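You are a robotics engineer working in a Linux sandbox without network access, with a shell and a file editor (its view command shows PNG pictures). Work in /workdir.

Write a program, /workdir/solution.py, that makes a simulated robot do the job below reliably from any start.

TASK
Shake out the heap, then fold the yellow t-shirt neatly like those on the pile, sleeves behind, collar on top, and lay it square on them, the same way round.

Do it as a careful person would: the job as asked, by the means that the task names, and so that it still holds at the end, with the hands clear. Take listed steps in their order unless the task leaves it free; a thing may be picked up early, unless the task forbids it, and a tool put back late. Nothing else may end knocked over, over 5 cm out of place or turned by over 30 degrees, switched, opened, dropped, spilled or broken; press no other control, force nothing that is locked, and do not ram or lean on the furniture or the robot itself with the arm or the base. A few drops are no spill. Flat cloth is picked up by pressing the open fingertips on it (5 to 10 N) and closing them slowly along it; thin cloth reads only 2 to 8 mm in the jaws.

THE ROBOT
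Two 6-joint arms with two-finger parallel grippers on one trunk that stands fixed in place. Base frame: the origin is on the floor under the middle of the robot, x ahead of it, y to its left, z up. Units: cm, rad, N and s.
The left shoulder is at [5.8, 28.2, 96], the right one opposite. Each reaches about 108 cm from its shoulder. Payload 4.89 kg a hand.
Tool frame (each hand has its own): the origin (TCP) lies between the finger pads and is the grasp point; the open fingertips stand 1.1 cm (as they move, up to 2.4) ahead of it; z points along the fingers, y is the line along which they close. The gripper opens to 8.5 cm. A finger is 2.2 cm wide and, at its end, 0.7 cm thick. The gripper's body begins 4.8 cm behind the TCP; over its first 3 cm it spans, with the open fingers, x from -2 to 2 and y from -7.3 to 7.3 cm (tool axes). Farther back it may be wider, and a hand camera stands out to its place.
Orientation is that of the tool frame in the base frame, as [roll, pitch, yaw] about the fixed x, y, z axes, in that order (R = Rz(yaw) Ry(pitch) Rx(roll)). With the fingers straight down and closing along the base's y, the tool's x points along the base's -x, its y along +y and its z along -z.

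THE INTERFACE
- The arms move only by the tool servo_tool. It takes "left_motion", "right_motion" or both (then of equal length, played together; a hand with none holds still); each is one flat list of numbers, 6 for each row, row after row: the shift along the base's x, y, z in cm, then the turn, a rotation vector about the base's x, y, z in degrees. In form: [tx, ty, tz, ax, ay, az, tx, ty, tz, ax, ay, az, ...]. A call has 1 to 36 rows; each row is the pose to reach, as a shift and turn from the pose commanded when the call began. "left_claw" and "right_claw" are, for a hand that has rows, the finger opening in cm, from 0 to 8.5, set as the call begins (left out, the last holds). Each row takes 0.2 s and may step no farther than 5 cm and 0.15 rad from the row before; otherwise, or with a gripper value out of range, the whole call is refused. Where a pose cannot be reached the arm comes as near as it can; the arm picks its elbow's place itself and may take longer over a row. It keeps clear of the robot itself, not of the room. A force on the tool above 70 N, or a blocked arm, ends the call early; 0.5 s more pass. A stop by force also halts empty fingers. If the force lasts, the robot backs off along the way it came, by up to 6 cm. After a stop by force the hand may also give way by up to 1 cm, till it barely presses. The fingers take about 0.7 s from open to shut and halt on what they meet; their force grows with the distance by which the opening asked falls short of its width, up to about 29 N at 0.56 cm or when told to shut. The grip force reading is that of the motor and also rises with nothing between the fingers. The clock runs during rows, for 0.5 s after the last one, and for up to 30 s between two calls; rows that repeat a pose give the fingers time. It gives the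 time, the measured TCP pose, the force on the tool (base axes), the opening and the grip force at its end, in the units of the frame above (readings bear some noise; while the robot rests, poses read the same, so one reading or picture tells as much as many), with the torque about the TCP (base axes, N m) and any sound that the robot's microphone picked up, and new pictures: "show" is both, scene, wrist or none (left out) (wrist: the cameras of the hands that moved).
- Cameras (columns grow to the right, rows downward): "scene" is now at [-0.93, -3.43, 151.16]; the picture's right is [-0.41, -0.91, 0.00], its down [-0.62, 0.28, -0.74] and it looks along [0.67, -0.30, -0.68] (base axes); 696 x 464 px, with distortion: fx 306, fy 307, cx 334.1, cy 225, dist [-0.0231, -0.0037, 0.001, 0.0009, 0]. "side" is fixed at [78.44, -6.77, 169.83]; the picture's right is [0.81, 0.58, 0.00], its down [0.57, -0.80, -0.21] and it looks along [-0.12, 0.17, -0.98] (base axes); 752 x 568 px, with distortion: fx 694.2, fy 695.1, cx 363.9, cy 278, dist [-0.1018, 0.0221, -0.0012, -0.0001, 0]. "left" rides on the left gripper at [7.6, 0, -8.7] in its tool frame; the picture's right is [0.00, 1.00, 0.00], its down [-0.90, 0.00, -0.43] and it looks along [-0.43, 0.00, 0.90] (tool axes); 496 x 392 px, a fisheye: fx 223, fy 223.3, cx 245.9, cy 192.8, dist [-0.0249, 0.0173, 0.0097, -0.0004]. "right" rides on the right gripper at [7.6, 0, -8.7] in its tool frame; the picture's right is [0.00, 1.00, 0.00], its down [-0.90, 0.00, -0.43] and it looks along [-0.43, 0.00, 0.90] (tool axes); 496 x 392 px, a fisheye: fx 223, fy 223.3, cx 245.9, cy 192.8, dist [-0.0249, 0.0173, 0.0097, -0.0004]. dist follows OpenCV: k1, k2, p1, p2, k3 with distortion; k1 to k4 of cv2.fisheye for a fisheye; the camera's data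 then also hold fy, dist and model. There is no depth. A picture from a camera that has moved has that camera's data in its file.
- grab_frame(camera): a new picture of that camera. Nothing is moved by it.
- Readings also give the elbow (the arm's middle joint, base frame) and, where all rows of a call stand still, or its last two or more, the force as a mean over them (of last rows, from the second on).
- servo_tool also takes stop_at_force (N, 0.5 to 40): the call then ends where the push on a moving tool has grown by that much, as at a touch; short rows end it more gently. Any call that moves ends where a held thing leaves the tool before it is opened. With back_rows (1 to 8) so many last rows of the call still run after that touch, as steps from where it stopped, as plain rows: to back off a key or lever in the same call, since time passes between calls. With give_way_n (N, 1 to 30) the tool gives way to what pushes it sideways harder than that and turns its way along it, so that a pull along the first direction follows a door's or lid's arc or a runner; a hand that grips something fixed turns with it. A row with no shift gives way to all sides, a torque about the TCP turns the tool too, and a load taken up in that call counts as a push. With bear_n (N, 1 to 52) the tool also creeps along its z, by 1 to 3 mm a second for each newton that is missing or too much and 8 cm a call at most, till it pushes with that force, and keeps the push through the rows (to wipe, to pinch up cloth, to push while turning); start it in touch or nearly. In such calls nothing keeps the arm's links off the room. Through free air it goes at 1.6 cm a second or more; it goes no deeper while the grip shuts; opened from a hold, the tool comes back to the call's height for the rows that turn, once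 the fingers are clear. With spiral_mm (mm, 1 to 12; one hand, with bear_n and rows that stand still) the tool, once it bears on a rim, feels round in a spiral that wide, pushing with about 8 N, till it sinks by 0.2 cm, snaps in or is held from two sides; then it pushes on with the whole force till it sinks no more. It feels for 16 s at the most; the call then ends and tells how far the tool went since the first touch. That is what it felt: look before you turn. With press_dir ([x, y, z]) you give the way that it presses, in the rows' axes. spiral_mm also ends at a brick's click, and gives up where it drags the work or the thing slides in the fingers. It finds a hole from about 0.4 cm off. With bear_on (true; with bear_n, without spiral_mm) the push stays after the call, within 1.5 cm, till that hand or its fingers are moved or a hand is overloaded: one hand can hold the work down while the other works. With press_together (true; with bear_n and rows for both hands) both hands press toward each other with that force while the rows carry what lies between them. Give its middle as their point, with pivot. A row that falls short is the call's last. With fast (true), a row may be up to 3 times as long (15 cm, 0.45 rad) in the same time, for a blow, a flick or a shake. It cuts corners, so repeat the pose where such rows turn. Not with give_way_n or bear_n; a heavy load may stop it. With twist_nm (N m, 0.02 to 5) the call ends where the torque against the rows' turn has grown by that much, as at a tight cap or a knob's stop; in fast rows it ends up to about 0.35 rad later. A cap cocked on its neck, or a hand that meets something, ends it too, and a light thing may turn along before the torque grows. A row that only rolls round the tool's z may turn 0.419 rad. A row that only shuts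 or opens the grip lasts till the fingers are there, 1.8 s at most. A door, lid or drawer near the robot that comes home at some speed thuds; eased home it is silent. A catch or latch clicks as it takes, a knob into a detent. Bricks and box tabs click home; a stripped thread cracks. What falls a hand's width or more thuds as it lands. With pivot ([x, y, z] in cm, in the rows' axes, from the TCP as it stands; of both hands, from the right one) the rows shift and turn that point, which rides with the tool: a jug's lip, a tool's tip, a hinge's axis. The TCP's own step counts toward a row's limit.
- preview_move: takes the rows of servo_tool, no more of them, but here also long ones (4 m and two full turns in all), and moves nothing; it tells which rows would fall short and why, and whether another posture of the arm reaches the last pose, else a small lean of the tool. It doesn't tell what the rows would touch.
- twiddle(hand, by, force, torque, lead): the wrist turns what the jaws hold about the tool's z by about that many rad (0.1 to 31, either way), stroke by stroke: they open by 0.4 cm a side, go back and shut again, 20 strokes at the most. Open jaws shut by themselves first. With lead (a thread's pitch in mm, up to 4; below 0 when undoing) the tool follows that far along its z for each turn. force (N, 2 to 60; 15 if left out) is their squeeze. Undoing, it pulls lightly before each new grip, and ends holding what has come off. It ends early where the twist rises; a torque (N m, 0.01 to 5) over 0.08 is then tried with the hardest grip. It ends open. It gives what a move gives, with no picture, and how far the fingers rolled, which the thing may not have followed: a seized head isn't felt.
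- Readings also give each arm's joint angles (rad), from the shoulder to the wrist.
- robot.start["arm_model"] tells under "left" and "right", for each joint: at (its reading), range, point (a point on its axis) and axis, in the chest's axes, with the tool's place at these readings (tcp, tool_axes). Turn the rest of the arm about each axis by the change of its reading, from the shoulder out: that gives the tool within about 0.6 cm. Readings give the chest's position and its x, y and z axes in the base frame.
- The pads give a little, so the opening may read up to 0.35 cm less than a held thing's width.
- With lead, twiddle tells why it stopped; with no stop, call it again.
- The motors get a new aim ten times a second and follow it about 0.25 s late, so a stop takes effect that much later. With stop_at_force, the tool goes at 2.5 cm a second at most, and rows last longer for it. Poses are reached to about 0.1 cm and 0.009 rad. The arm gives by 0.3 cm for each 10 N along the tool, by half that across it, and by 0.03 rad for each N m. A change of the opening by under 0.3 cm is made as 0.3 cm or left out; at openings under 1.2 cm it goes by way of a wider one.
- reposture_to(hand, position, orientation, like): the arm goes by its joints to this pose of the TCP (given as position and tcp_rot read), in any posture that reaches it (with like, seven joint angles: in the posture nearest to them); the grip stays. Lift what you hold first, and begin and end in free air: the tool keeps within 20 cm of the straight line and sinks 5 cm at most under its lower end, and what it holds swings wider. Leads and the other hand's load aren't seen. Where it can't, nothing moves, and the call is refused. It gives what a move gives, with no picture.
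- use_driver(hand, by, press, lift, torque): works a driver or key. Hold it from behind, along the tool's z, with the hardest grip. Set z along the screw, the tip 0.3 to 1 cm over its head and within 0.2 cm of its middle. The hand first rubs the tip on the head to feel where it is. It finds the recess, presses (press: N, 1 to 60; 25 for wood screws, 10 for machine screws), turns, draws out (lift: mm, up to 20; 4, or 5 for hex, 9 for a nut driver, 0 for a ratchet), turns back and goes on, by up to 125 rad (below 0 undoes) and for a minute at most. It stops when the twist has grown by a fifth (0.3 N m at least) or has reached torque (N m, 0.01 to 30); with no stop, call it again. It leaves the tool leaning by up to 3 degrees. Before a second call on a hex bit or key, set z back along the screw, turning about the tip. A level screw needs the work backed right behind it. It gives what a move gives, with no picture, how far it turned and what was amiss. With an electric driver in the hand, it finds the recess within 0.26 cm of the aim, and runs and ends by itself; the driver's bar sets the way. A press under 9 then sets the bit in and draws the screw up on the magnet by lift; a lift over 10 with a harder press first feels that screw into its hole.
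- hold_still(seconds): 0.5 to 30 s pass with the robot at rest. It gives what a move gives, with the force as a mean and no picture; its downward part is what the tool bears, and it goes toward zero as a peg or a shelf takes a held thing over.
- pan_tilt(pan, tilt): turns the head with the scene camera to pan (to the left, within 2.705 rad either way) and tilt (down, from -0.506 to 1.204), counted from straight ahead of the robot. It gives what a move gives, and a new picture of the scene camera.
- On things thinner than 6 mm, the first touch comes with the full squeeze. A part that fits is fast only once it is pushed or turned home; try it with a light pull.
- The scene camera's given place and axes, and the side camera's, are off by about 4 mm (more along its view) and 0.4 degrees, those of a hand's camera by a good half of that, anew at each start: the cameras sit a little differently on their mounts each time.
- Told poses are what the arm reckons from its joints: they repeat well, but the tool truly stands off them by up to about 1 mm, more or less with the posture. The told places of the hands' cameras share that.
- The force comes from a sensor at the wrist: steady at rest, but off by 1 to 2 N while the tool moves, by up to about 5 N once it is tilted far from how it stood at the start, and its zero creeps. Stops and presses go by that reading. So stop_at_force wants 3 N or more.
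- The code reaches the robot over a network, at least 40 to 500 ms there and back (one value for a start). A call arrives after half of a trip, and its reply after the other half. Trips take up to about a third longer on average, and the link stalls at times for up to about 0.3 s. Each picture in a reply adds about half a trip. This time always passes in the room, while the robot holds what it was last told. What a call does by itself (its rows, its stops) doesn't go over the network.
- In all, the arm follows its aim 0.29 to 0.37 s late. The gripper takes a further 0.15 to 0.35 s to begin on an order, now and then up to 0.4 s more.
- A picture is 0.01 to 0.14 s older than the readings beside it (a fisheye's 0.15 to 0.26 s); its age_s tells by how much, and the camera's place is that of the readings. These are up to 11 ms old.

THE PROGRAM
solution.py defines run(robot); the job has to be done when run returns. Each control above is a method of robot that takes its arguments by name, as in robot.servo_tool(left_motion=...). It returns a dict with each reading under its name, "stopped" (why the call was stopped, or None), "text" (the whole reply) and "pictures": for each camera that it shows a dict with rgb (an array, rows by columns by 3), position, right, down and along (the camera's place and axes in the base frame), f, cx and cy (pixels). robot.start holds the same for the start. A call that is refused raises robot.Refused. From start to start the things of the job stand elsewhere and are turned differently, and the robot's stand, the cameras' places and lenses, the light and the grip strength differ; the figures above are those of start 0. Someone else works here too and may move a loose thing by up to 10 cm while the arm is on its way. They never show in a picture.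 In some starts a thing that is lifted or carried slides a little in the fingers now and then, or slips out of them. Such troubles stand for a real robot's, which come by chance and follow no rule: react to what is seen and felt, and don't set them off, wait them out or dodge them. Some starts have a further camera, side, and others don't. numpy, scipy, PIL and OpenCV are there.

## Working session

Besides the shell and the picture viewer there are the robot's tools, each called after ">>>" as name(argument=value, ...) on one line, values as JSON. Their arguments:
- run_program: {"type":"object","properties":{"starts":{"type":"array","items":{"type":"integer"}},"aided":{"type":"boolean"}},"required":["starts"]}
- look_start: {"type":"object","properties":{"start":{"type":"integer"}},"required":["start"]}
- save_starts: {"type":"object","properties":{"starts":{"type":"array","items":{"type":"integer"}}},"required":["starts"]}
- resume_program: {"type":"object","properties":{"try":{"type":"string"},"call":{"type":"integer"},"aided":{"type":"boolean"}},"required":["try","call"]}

Start 0 reads:
t: 0.0
left_position: [67.23, 27.54, 106.63]
left_tcp_rot: [-3.141, 0.0, 3.142]
left_ft_force: [0.0, 0.0, 0.0]
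left_ft_torque: [0.0, 0.0, 0.0]
left_width: 8.51
left_grasp_force: 0.0
left_joint angles: [0.017, 0.304, 0.0, 1.414, 1.717, 1.571, 0.017]
left_elbow: [18.7, 41.09, 136.59]
right_position: [66.75, -30.19, 100.8]
right_tcp_rot: [3.142, 0.0, -3.14]
right_ft_force: [0.0, 0.0, 0.0]
right_ft_torque: [0.0, 0.0, 0.0]
right_width: 8.51
right_grasp_force: 0.1
right_joint angles: [-0.026, 0.309, 0.0, 1.56, 1.869, 1.571, -0.028]
right_elbow: [18.9, -41.6, 136.5]
chest position: [-0.01, -0.01, 96.0]
chest axes: [[1.0, 0.0004, 0.0], [-0.0004, 1.0, 0.0], [0.0, 0.0, 1.0]]
head pan, tilt: [-0.421, 0.745]
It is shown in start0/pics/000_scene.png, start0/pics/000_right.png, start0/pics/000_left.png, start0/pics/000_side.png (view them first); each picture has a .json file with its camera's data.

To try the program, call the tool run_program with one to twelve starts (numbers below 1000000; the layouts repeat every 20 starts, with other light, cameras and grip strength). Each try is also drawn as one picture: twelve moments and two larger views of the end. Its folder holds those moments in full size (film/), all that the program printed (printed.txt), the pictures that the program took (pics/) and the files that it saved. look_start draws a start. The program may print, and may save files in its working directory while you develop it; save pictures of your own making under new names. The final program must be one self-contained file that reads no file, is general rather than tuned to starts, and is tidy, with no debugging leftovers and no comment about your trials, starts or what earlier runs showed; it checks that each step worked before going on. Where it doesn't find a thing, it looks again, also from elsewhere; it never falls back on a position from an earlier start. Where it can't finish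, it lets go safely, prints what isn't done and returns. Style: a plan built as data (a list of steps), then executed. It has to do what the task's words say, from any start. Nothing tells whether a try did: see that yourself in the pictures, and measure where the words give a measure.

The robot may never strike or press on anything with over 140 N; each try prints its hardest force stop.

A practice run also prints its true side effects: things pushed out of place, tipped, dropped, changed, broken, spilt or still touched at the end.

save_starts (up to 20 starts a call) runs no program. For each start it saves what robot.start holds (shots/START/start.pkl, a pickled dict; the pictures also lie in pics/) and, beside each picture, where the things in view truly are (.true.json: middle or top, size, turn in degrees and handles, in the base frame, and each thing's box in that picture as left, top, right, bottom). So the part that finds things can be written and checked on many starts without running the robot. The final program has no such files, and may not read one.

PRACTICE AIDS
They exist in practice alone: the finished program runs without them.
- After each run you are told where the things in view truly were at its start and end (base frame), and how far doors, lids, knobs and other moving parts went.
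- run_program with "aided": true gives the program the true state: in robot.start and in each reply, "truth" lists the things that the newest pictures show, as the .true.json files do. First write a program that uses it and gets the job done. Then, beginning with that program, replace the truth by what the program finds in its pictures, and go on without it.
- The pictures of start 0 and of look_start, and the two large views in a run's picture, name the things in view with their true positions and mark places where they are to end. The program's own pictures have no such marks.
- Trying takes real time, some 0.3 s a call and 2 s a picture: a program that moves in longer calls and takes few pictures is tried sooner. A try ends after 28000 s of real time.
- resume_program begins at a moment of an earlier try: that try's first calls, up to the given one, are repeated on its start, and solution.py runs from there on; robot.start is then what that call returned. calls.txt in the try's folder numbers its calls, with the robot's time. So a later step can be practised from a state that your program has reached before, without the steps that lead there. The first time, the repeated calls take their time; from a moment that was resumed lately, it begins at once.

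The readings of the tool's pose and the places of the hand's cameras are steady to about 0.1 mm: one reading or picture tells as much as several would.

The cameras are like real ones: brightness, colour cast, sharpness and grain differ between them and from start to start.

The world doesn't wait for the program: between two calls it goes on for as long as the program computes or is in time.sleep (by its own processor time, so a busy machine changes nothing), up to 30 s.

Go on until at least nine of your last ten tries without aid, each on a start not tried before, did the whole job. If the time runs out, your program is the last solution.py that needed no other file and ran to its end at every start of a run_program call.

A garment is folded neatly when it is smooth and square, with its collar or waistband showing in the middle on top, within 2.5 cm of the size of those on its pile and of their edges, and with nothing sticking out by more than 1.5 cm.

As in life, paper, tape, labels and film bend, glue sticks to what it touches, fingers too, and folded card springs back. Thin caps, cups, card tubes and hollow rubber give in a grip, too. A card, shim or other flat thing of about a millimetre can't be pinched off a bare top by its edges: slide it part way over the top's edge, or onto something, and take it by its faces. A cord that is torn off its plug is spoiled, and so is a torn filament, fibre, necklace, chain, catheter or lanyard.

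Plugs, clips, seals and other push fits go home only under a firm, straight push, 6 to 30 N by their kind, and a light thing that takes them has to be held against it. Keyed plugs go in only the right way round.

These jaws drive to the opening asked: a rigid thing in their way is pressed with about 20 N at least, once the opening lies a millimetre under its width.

```bash
cd /workdir; ls -laR . | head -50; for f in start0/pics/*.json; do echo $f; cat $f; echo; done; nproc; free -g; python3 -c "import cv2, scipy, numpy; print(cv2.__version__, scipy.__version__, numpy.__version__)"; pip list 2>/dev/null
```

```text
.:
total 16
drwxr-xr-x  4 agent agent 4096 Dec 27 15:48 .
drwxr-xr-x 22 root  root  4096 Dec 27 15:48 ..
drwxr-xr-x  2 agent agent 4096 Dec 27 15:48 pics
drwxr-xr-x  3 agent agent 4096 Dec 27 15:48 start0

./pics:
total 8
drwxr-xr-x 2 agent agent 4096 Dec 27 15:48 .
drwxr-xr-x 4 agent agent 4096 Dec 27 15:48 ..

./start0:
total 12
drwxr-xr-x 3 agent agent 4096 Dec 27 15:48 .
drwxr-xr-x 4 agent agent 4096 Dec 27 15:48 ..
drwxr-xr-x 2 agent agent 4096 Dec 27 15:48 pics

./start0/pics:
total 1436
drwxr-xr-x 2 agent agent   4096 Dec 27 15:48 .
drwxr-xr-x 3 agent agent   4096 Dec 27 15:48 ..
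-rw-r--r-- 1 agent agent    271 Jan  1  1970 000_left.json
-rw-r--r-- 1 agent agent 224883 Jan  1  1970 000_left.png
-rw-r--r-- 1 agent agent    272 Jan  1  1970 000_right.json
-rw-r--r-- 1 agent agent 226185 Jan  1  1970 000_right.png
-rw-r--r-- 1 agent agent    271 Jan  1  1970 000_scene.json
-rw-r--r-- 1 agent agent 475530 Jan  1  1970 000_scene.png
-rw-r--r-- 1 agent agent    275 Jan  1  1970 000_side.json
-rw-r--r-- 1 agent agent 511522 Jan  1  1970 000_side.png
start0/pics/000_left.json
{"position": [59.66, 27.6, 115.42], "right": [-0.0014, 1.0, -0.0012], "down": [0.9023, 0.0017, 0.4311], "along": [0.4311, -0.0004, -0.9023], "f": 223.0, "cx": 245.9, "cy": 192.8, "fy": 223.3, "dist": [-0.0249, 0.0173, 0.0097, -0.0004], "model": "fisheye", "age_s": 0.192}
start0/pics/000_right.json
{"position": [59.2, -30.09, 109.47], "right": [-0.0016, 1.0, -0.0017], "down": [0.9023, 0.0022, 0.4309], "along": [0.4309, -0.0008, -0.9024], "f": 223.0, "cx": 245.9, "cy": 192.8, "fy": 223.3, "dist": [-0.0249, 0.0173, 0.0097, -0.0004], "model": "fisheye", "age_s": 0.192}
start0/pics/000_scene.json
{"position": [-0.93, -3.43, 151.16], "right": [-0.4079, -0.913, 0.0], "down": [-0.6187, 0.2764, -0.7354], "along": [0.6715, -0.3, -0.6776], "f": 306.0, "cx": 334.1, "cy": 225.0, "fy": 307.0, "dist": [-0.0231, -0.0037, 0.001, 0.0009, 0], "model": "radial", "age_s": 0.121}
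start0/pics/000_side.json
{"position": [78.44, -6.77, 169.83], "right": [0.8133, 0.5819, 0.0], "down": [0.5692, -0.7956, -0.2072], "along": [-0.1206, 0.1685, -0.9783], "f": 694.2, "cx": 363.9, "cy": 278.0, "fy": 695.1, "dist": [-0.1018, 0.0221, -0.0012, -0.0001, 0], "model": "radial", "age_s": 0.098}
2
               total        used        free      shared  buff/cache   available
Mem:               3           0           3           0           0           3
Swap:              0           0           0
4.12.0 1.16.1 2.3.5
```

View /workdir/start0/pics/000_scene.png

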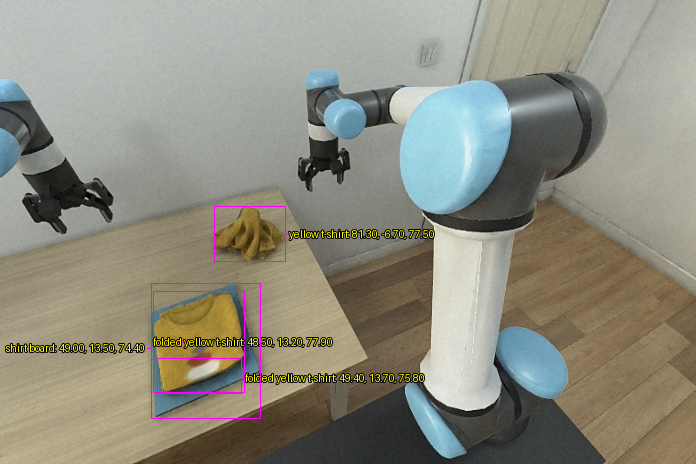

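View /workdir/start0/pics/000_side.png

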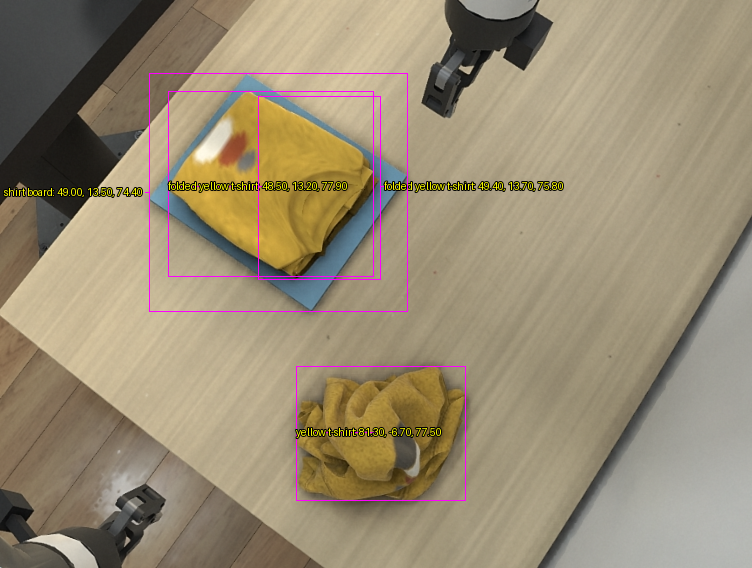

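View /workdir/start0/pics/000_left.png

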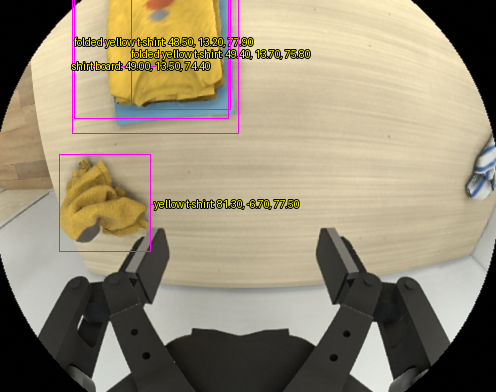

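View /workdir/start0/pics/000_right.png

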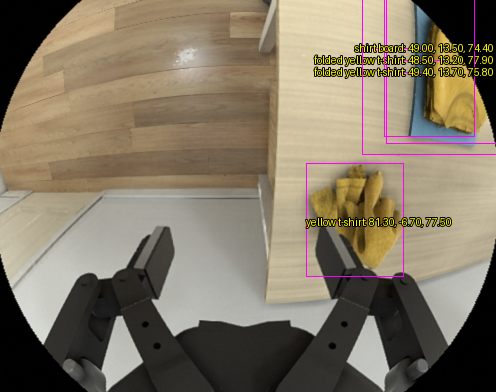

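>>> save_starts(starts=[0,1,2,3,4,5,6,7,8,9,10,11,12,13,14,15,16,17,18,19])

```text
shots/0: start.pkl, pics/000_scene.true.json, pics/000_right.true.json, pics/000_left.true.json, pics/000_side.true.json
shots/1: start.pkl, pics/000_scene.true.json, pics/000_right.true.json, pics/000_left.true.json, pics/000_side.true.json
shots/2: start.pkl, pics/000_scene.true.json, pics/000_right.true.json, pics/000_left.true.json, pics/000_side.true.json
shots/3: start.pkl, pics/000_scene.true.json, pics/000_right.true.json, pics/000_left.true.json, pics/000_side.true.json
shots/4: start.pkl, pics/000_scene.true.json, pics/000_right.true.json, pics/000_left.true.json, pics/000_side.true.json
shots/5: start.pkl, pics/000_scene.true.json, pics/000_right.true.json, pics/000_left.true.json, pics/000_side.true.json
shots/6: start.pkl, pics/000_scene.true.json, pics/000_right.true.json, pics/000_left.true.json, pics/000_side.true.json
shots/7: start.pkl, pics/000_scene.true.json, pics/000_right.true.json, pics/000_left.true.json, pics/000_side.true.json
shots/8: start.pkl, pics/000_scene.true.json, pics/000_right.true.json, pics/000_left.true.json, pics/000_side.true.json
shots/9: start.pkl, pics/000_scene.true.json, pics/000_right.true.json, pics/000_left.true.json, pics/000_side.true.json
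shots/10: start.pkl, pics/000_scene.true.json, pics/000_right.true.json, pics/000_left.true.json, pics/000_side.true.json
shots/11: start.pkl, pics/000_scene.true.json, pics/000_right.true.json, pics/000_left.true.json, pics/000_side.true.json
shots/12: start.pkl, pics/000_scene.true.json, pics/000_right.true.json, pics/000_left.true.json, pics/000_side.true.json
shots/13: start.pkl, pics/000_scene.true.json, pics/000_right.true.json, pics/000_left.true.json, pics/000_side.true.json
shots/14: start.pkl, pics/000_scene.true.json, pics/000_right.true.json, pics/000_left.true.json, pics/000_side.true.json
shots/15: start.pkl, pics/000_scene.true.json, pics/000_right.true.json, pics/000_left.true.json, pics/000_side.true.json
shots/16: start.pkl, pics/000_scene.true.json, pics/000_right.true.json, pics/000_left.true.json, pics/000_side.true.json
shots/17: start.pkl, pics/000_scene.true.json, pics/000_right.true.json, pics/000_left.true.json, pics/000_side.true.json
shots/18: start.pkl, pics/000_scene.true.json, pics/000_right.true.json, pics/000_left.true.json, pics/000_side.true.json
shots/19: start.pkl, pics/000_scene.true.json, pics/000_right.true.json, pics/000_left.true.json, pics/000_side.true.json
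```

```bash
cd /workdir; ls shots/0 shots/0/pics; cat shots/0/pics/000_side.true.json; echo; python3 -c "
import pickle
d=pickle.load(open('shots/0/start.pkl','rb'))
for k,v in d.items():
    if k=='pictures':
        for c,p in v.items(): print(c,{a:(b if a!='rgb' else b.shape) for a,b in p.items()})
    else: print(k,':',v)
"
```

```text
shots/0:
pics
start.pkl

shots/0/pics:
000_left.json
000_left.png
000_left.true.json
000_right.json
000_right.png
000_right.true.json
000_scene.json
000_scene.png
000_scene.true.json
000_side.json
000_side.png
000_side.true.json
{"time_s": 0.0, "things": [{"name": "yellow t-shirt", "centre": [81.3, -6.7, 77.5], "corners": [[70.2, -9.1, 75.1], [76.8, -18.3, 74.1], [90.6, -7.0, 74.7], [87.0, 4.8, 74.3]], "top_z": 87.1, "own_corners": [[81.1, 1.3, 74.2], [83.7, -6.2, 74.2], [71.6, -9.3, 74.1], [87.9, 0.0, 74.3]], "lies_open": 0.18, "neck": [77.1, -16.4, 74.2], "box": [296, 366, 465, 500]}, {"name": "folded yellow t-shirt", "centre": [48.5, 13.2, 77.9], "size": [21.5, 24.4, 2.1], "yaw": -88.0, "tilt": 0, "foot_top_z": [76.9, 78.9], "box": [168, 91, 373, 276]}, {"name": "folded yellow t-shirt", "centre": [49.4, 13.7, 75.8], "size": [21.5, 24.4, 2.1], "yaw": -90.0, "tilt": 0, "foot_top_z": [74.6, 77.0], "box": [258, 96, 380, 279]}, {"name": "shirt board", "centre": [49.0, 13.5, 74.4], "size": [24.0, 29.0, 0.8], "yaw": -89.0, "tilt": 0, "foot_top_z": [74.0, 74.8], "box": [149, 73, 407, 311]}]}
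stopped : None
text : t: 0.0
left_position: [67.23, 27.54, 106.63]
left_tcp_rot: [-3.141, 0.0, 3.142]
left_ft_force: [0.0, 0.0, 0.0]
left_ft_torque: [0.0, 0.0, 0.0]
left_width: 8.51
left_grasp_force: 0.0
left_joint angles: [0.017, 0.304, 0.0, 1.414, 1.717, 1.571, 0.017]
left_elbow: [18.7, 41.09, 136.59]
right_position: [66.75, -30.19, 100.8]
right_tcp_rot: [3.142, 0.0, -3.14]
right_ft_force: [0.0, 0.0, 0.0]
right_ft_torque: [0.0, 0.0, 0.0]
right_width: 8.51
right_grasp_force: 0.1
right_joint angles: [-0.026, 0.309, 0.0, 1.56, 1.869, 1.571, -0.028]
right_elbow: [18.9, -41.6, 136.5]
chest position: [-0.01, -0.01, 96.0]
chest axes: [[1.0, 0.0004, 0.0], [-0.0004, 1.0, 0.0], [0.0, 0.0, 1.0]]
head pan, tilt: [-0.421, 0.745]
t : 0.0
left_position : [67.23, 27.54, 106.63]
left_tcp_rot : [-3.141, 0.0, 3.142]
left_ft_force : [0.0, 0.0, 0.0]
left_ft_torque : [0.0, 0.0, 0.0]
left_width : 8.51
left_grasp_force : 0.0
left_joint angles : [0.017, 0.304, 0.0, 1.414, 1.717, 1.571, 0.017]
left_elbow : [18.7, 41.09, 136.59]
right_position : [66.75, -30.19, 100.8]
right_tcp_rot : [3.142, 0.0, -3.14]
right_ft_force : [0.0, 0.0, 0.0]
right_ft_torque : [0.0, 0.0, 0.0]
right_width : 8.51
right_grasp_force : 0.1
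right_joint angles : [-0.026, 0.309, 0.0, 1.56, 1.869, 1.571, -0.028]
right_elbow : [18.9, -41.6, 136.5]
chest position : [-0.01, -0.01, 96.0]
chest axes : [[1.0, 0.0004, 0.0], [-0.0004, 1.0, 0.0], [0.0, 0.0, 1.0]]
head pan, tilt : [-0.421, 0.745]
scene {'position': array([ -0.93,  -3.43, 151.16]), 'right': array([-0.4079, -0.913 ,  0.    ]), 'down': array([-0.6187,  0.2764, -0.7354]), 'along': array([ 0.6715, -0.3   , -0.6776]), 'f': 306.0, 'cx': 334.1, 'cy': 225.0, 'fy': 307.0, 'dist': array([-0.0231, -0.0037,  0.001 ,  0.0009,  0.    ]), 'model': 'radial', 'age_s': 0.121, 'rgb': (464, 696, 3)}
right {'position': array([ 59.2 , -30.09, 109.47]), 'right': array([-0.0016,  1.    , -0.0017]), 'down': array([0.9023, 0.0022, 0.4309]), 'along': array([ 4.309e-01, -8.000e-04, -9.024e-01]), 'f': 223.0, 'cx': 245.9, 'cy': 192.8, 'fy': 223.3, 'dist': array([-0.0249,  0.0173,  0.0097, -0.0004]), 'model': 'fisheye', 'age_s': 0.192, 'rgb': (392, 496, 3)}
left {'position': array([ 59.66,  27.6 , 115.42]), 'right': array([-0.0014,  1.    , -0.0012]), 'down': array([0.9023, 0.0017, 0.4311]), 'along': array([ 4.311e-01, -4.000e-04, -9.023e-01]), 'f': 223.0, 'cx': 245.9, 'cy': 192.8, 'fy': 223.3, 'dist': array([-0.0249,  0.0173,  0.0097, -0.0004]), 'model': 'fisheye', 'age_s': 0.192, 'rgb': (392, 496, 3)}
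side {'position': array([ 78.44,  -6.77, 169.83]), 'right': array([0.8133, 0.5819, 0.    ]), 'down': array([ 0.5692, -0.7956, -0.2072]), 'along': array([-0.1206,  0.1685, -0.9783]), 'f': 694.2, 'cx': 363.9, 'cy': 278.0, 'fy': 695.1, 'dist': array([-1.018e-01,  2.210e-02, -1.200e-03, -1.000e-04,  0.000e+00]), 'model': 'radial', 'age_s': 0.098, 'rgb': (568, 752, 3)}
arm_model : {'left': {'at': [0.01745, 0.30334, 0.0, 1.41389, 1.71758, 1.57045, 0.01763], 'range': [[-2.96706, 2.96706], [-1.65806, 1.95477], [0.0, 0.0], [0.03491, 2.86234], [-1.15192, 4.76475], [-2.96706, 2.96706], [-3.05433, 3.05433]], 'point': [[6.0, 42.0, 0.0], [5.76, 28.2, 0.0], [5.76, 28.2, 0.0], [18.68, 41.08, 40.56], [57.46, 40.4, 34.84], [57.23, 27.71, 34.84], [67.24, 27.53, 24.84]], 'axis': [[0.0, 0.0, -1.0], [0.0174, 0.9998, 0.0], [0.0, 0.0, 0.0], [0.0174, 0.9998, 0.0], [-0.0174, -0.9998, 0.0], [0.9998, -0.0174, 0.0003], [-0.0003, 0.0003, 1.0]], 'slides': [False, False, False, False, False, False, False], 'tcp': [67.24, 27.53, 10.64], 'tool_axes': [[-1.0, -0.0002, -0.0003], [-0.0002, 1.0, -0.0003], [0.0003, -0.0003, -1.0]]}, 'right': {'at': [-0.0267, 0.30823, 0.0, 1.56032, 1.8689, 1.57115, -0.0274], 'range': [[-2.96706, 2.96706], [-1.65806, 1.95477], [0.0, 0.0], [0.03491, 2.86234], [-1.15192, 4.76475], [-2.96706, 2.96706], [-3.05433, 3.05433]], 'point': [[6.0, -42.0, 0.0], [6.37, -28.21, 0.0], [6.37, -28.21, 0.0], [18.91, -41.64, 40.5], [56.37, -42.64, 29.0], [56.71, -29.95, 29.0], [66.71, -30.22, 19.0]], 'axis': [[0.0, 0.0, 1.0], [0.0267, 0.9996, 0.0], [0.0, 0.0, 0.0], [0.0267, 0.9996, 0.0], [-0.0267, -0.9996, 0.0], [-0.9996, 0.0267, -0.0004], [0.0004, -0.0003, -1.0]], 'slides': [False, False, False, False, False, False, False], 'tcp': [66.71, -30.22, 4.79], 'tool_axes': [[-1.0, -0.0007, -0.0004], [-0.0007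, 1.0, -0.0003], [0.0004, -0.0003, -1.0]]}}
```

```bash
cd /workdir; mkdir -p tmp; python3 -c "
import pickle,json,numpy as np,cv2
for cam in ['scene','side']:
  ims=[]
  for s in range(20):
    d=pickle.load(open(f'shots/{s}/start.pkl','rb'))
    im=d['pictures'][cam]['rgb'][:,:,::-1].copy()
    if cam=='scene': print(s,im.shape,d['pictures']['side']['rgb'].shape,d['pictures']['side']['position'],d['pictures']['scene']['f'],d['pictures']['left']['f'],d['pictures']['left']['rgb'].shape,d.get('head pan, tilt'),d['left_position'],d['right_position'],d['chest position'])
    im=cv2.resize(im,(480,340))
    cv2.putText(im,str(s),(5,25),0,1,(0,0,255),2)
    ims.append(im)
  cv2.imwrite(f'tmp/all_{cam}.png',np.vstack([np.hstack(ims[i*4:i*4+4]) for i in range(5)]))
for s in range(20):
    T={}
    for cam in ['scene','side','left','right']:
        t=json.load(open(f'shots/{s}/pics/000_{cam}.true.json'))
        if s==0 and cam=='scene': print(t)
"
```

```text
0 (464, 696, 3) (568, 752, 3) [ 78.44  -6.77 169.83] 306.0 223.0 (392, 496, 3) [-0.421, 0.745] [67.23, 27.54, 106.63] [66.75, -30.19, 100.8] [-0.01, -0.01, 96.0]
1 (464, 696, 3) (568, 752, 3) [8.2920e+01 6.0000e-02 1.7626e+02] 320.5 223.0 (392, 496, 3) [-0.115, 0.75] [65.81, 31.6, 101.3] [69.28, -41.17, 106.87] [-0.0, -0.01, 96.01]
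2 (464, 696, 3) (568, 752, 3) [ 39.81  11.87 163.46] 317.2 223.0 (392, 496, 3) [-0.112, 0.799] [67.64, 27.3, 105.11] [62.43, -18.63, 106.04] [-0.0, -0.01, 96.0]
3 (464, 696, 3) (568, 752, 3) [ 73.31  -0.59 167.72] 342.5 223.0 (392, 496, 3) [-0.192, 0.78] [54.05, 14.75, 107.31] [67.24, -33.17, 107.54] [-0.01, -0.01, 96.0]
4 (464, 696, 3) (568, 752, 3) [ 77.7    2.68 167.85] 354.1 223.0 (392, 496, 3) [0.04, 0.604] [58.73, 21.34, 104.81] [52.3, -32.55, 106.65] [-0.02, -0.01, 96.0]
5 (464, 696, 3) (568, 752, 3) [ 66.37  -4.16 171.1 ] 323.3 223.0 (392, 496, 3) [0.058, 0.761] [56.39, 31.8, 106.21] [66.58, -25.3, 107.36] [0.01, 0.0, 96.01]
6 (464, 696, 3) (568, 752, 3) [ 83.68  -2.07 170.97] 365.7 223.0 (392, 496, 3) [-0.017, 0.738] [58.54, 21.44, 111.04] [63.8, -31.69, 102.69] [0.02, 0.01, 96.0]
7 (464, 696, 3) (568, 752, 3) [ 84.53 -13.36 171.7 ] 367.1 223.0 (392, 496, 3) [-0.094, 0.745] [63.79, 25.6, 105.23] [60.34, -38.88, 106.24] [0.01, -0.0, 96.01]
8 (464, 696, 3) (568, 752, 3) [ 40.88  15.38 163.69] 371.7 223.0 (392, 496, 3) [0.143, 0.728] [62.67, 31.01, 108.19] [63.67, -19.44, 107.05] [-0.01, -0.01, 96.02]
9 (464, 696, 3) (568, 752, 3) [ 42.69 -12.37 168.96] 325.9 223.0 (392, 496, 3) [-0.042, 0.752] [58.42, 32.3, 101.5] [71.33, -27.1, 101.08] [-0.0, 0.0, 96.0]
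10 (464, 696, 3) (568, 752, 3) [ 56.16   7.9  167.28] 311.6 223.0 (392, 496, 3) [0.215, 0.716] [64.98, 35.93, 105.96] [62.1, -15.53, 104.2] [-0.01, 0.0, 95.98]
11 (464, 696, 3) (568, 752, 3) [ 84.27  14.46 161.81] 359.5 223.0 (392, 496, 3) [-0.12, 0.73] [68.84, 20.32, 102.12] [54.38, -23.91, 103.43] [-0.01, -0.01, 96.0]
12 (464, 696, 3) (568, 752, 3) [ 81.1  -11.82 167.66] 389.0 223.0 (392, 496, 3) [-0.265, 0.723] [55.8, 5.32, 106.59] [53.12, -35.13, 109.58] [-0.01, 0.01, 96.0]
13 (464, 696, 3) (568, 752, 3) [ 80.66  30.18 166.06] 294.3 223.0 (392, 496, 3) [0.51, 0.73] [37.79, 52.53, 108.7] [46.43, 9.35, 101.41] [-0.01, 0.01, 95.98]
14 (464, 696, 3) (568, 752, 3) [ 77.65  -8.22 167.73] 336.2 223.0 (392, 496, 3) [-0.03, 0.764] [51.08, 23.07, 107.95] [59.25, -27.03, 109.77] [0.02, 0.01, 96.0]
15 (464, 696, 3) (568, 752, 3) [ 38.76  15.61 167.8 ] 388.6 223.0 (392, 496, 3) [0.003, 0.77] [61.89, 40.46, 103.31] [57.58, -17.27, 105.37] [0.01, -0.01, 96.0]
16 (464, 696, 3) (568, 752, 3) [ 87.72  28.06 166.68] 333.4 223.0 (392, 496, 3) [0.192, 0.735] [61.74, 40.52, 107.55] [53.77, -15.72, 105.35] [-0.01, -0.0, 96.0]
17 (464, 696, 3) (568, 752, 3) [ 34.4   -8.16 162.4 ] 301.6 223.0 (392, 496, 3) [-0.002, 0.757] [58.68, 28.91, 106.09] [55.63, -21.15, 107.6] [-0.0, 0.01, 96.01]
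18 (464, 696, 3) (568, 752, 3) [ 87.76   8.42 170.73] 384.2 223.0 (392, 496, 3) [0.354, 0.771] [63.05, 44.54, 103.34] [53.93, -15.23, 108.75] [-0.02, -0.02, 96.0]
19 (464, 696, 3) (568, 752, 3) [ 83.13   6.58 161.99] 339.3 223.0 (392, 496, 3) [-0.038, 0.777] [54.69, 12.66, 111.21] [51.73, -32.76, 104.16] [-0.01, 0.01, 96.0]
{'time_s': 0.0, 'things': [{'name': 'yellow t-shirt', 'centre': [81.3, -6.7, 77.5], 'corners': [[70.2, -9.1, 75.1], [76.8, -18.3, 74.1], [90.6, -7.0, 74.7], [87.0, 4.8, 74.3]], 'top_z': 87.1, 'own_corners': [[81.1, 1.3, 74.2], [83.7, -6.2, 74.2], [71.6, -9.3, 74.1], [87.9, 0.0, 74.3]], 'lies_open': 0.18, 'neck': [77.1, -16.4, 74.2], 'box': [214, 206, 285, 261]}, {'name': 'folded yellow t-shirt', 'centre': [48.5, 13.2, 77.9], 'size': [21.5, 24.4, 2.1], 'yaw': -88.0, 'tilt': 0, 'foot_top_z': [76.9, 78.9], 'box': [153, 291, 244, 392]}, {'name': 'folded yellow t-shirt', 'centre': [49.4, 13.7, 75.8], 'size': [21.5, 24.4, 2.1], 'yaw': -90.0, 'tilt': 0, 'foot_top_z': [74.6, 77.0], 'box': [157, 358, 241, 393]}, {'name': 'shirt board', 'centre': [49.0, 13.5, 74.4], 'size': [24.0, 29.0, 0.8], 'yaw': -89.0, 'tilt': 0, 'foot_top_z': [74.0, 74.8], 'box': [151, 283, 260, 418]}]}
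```

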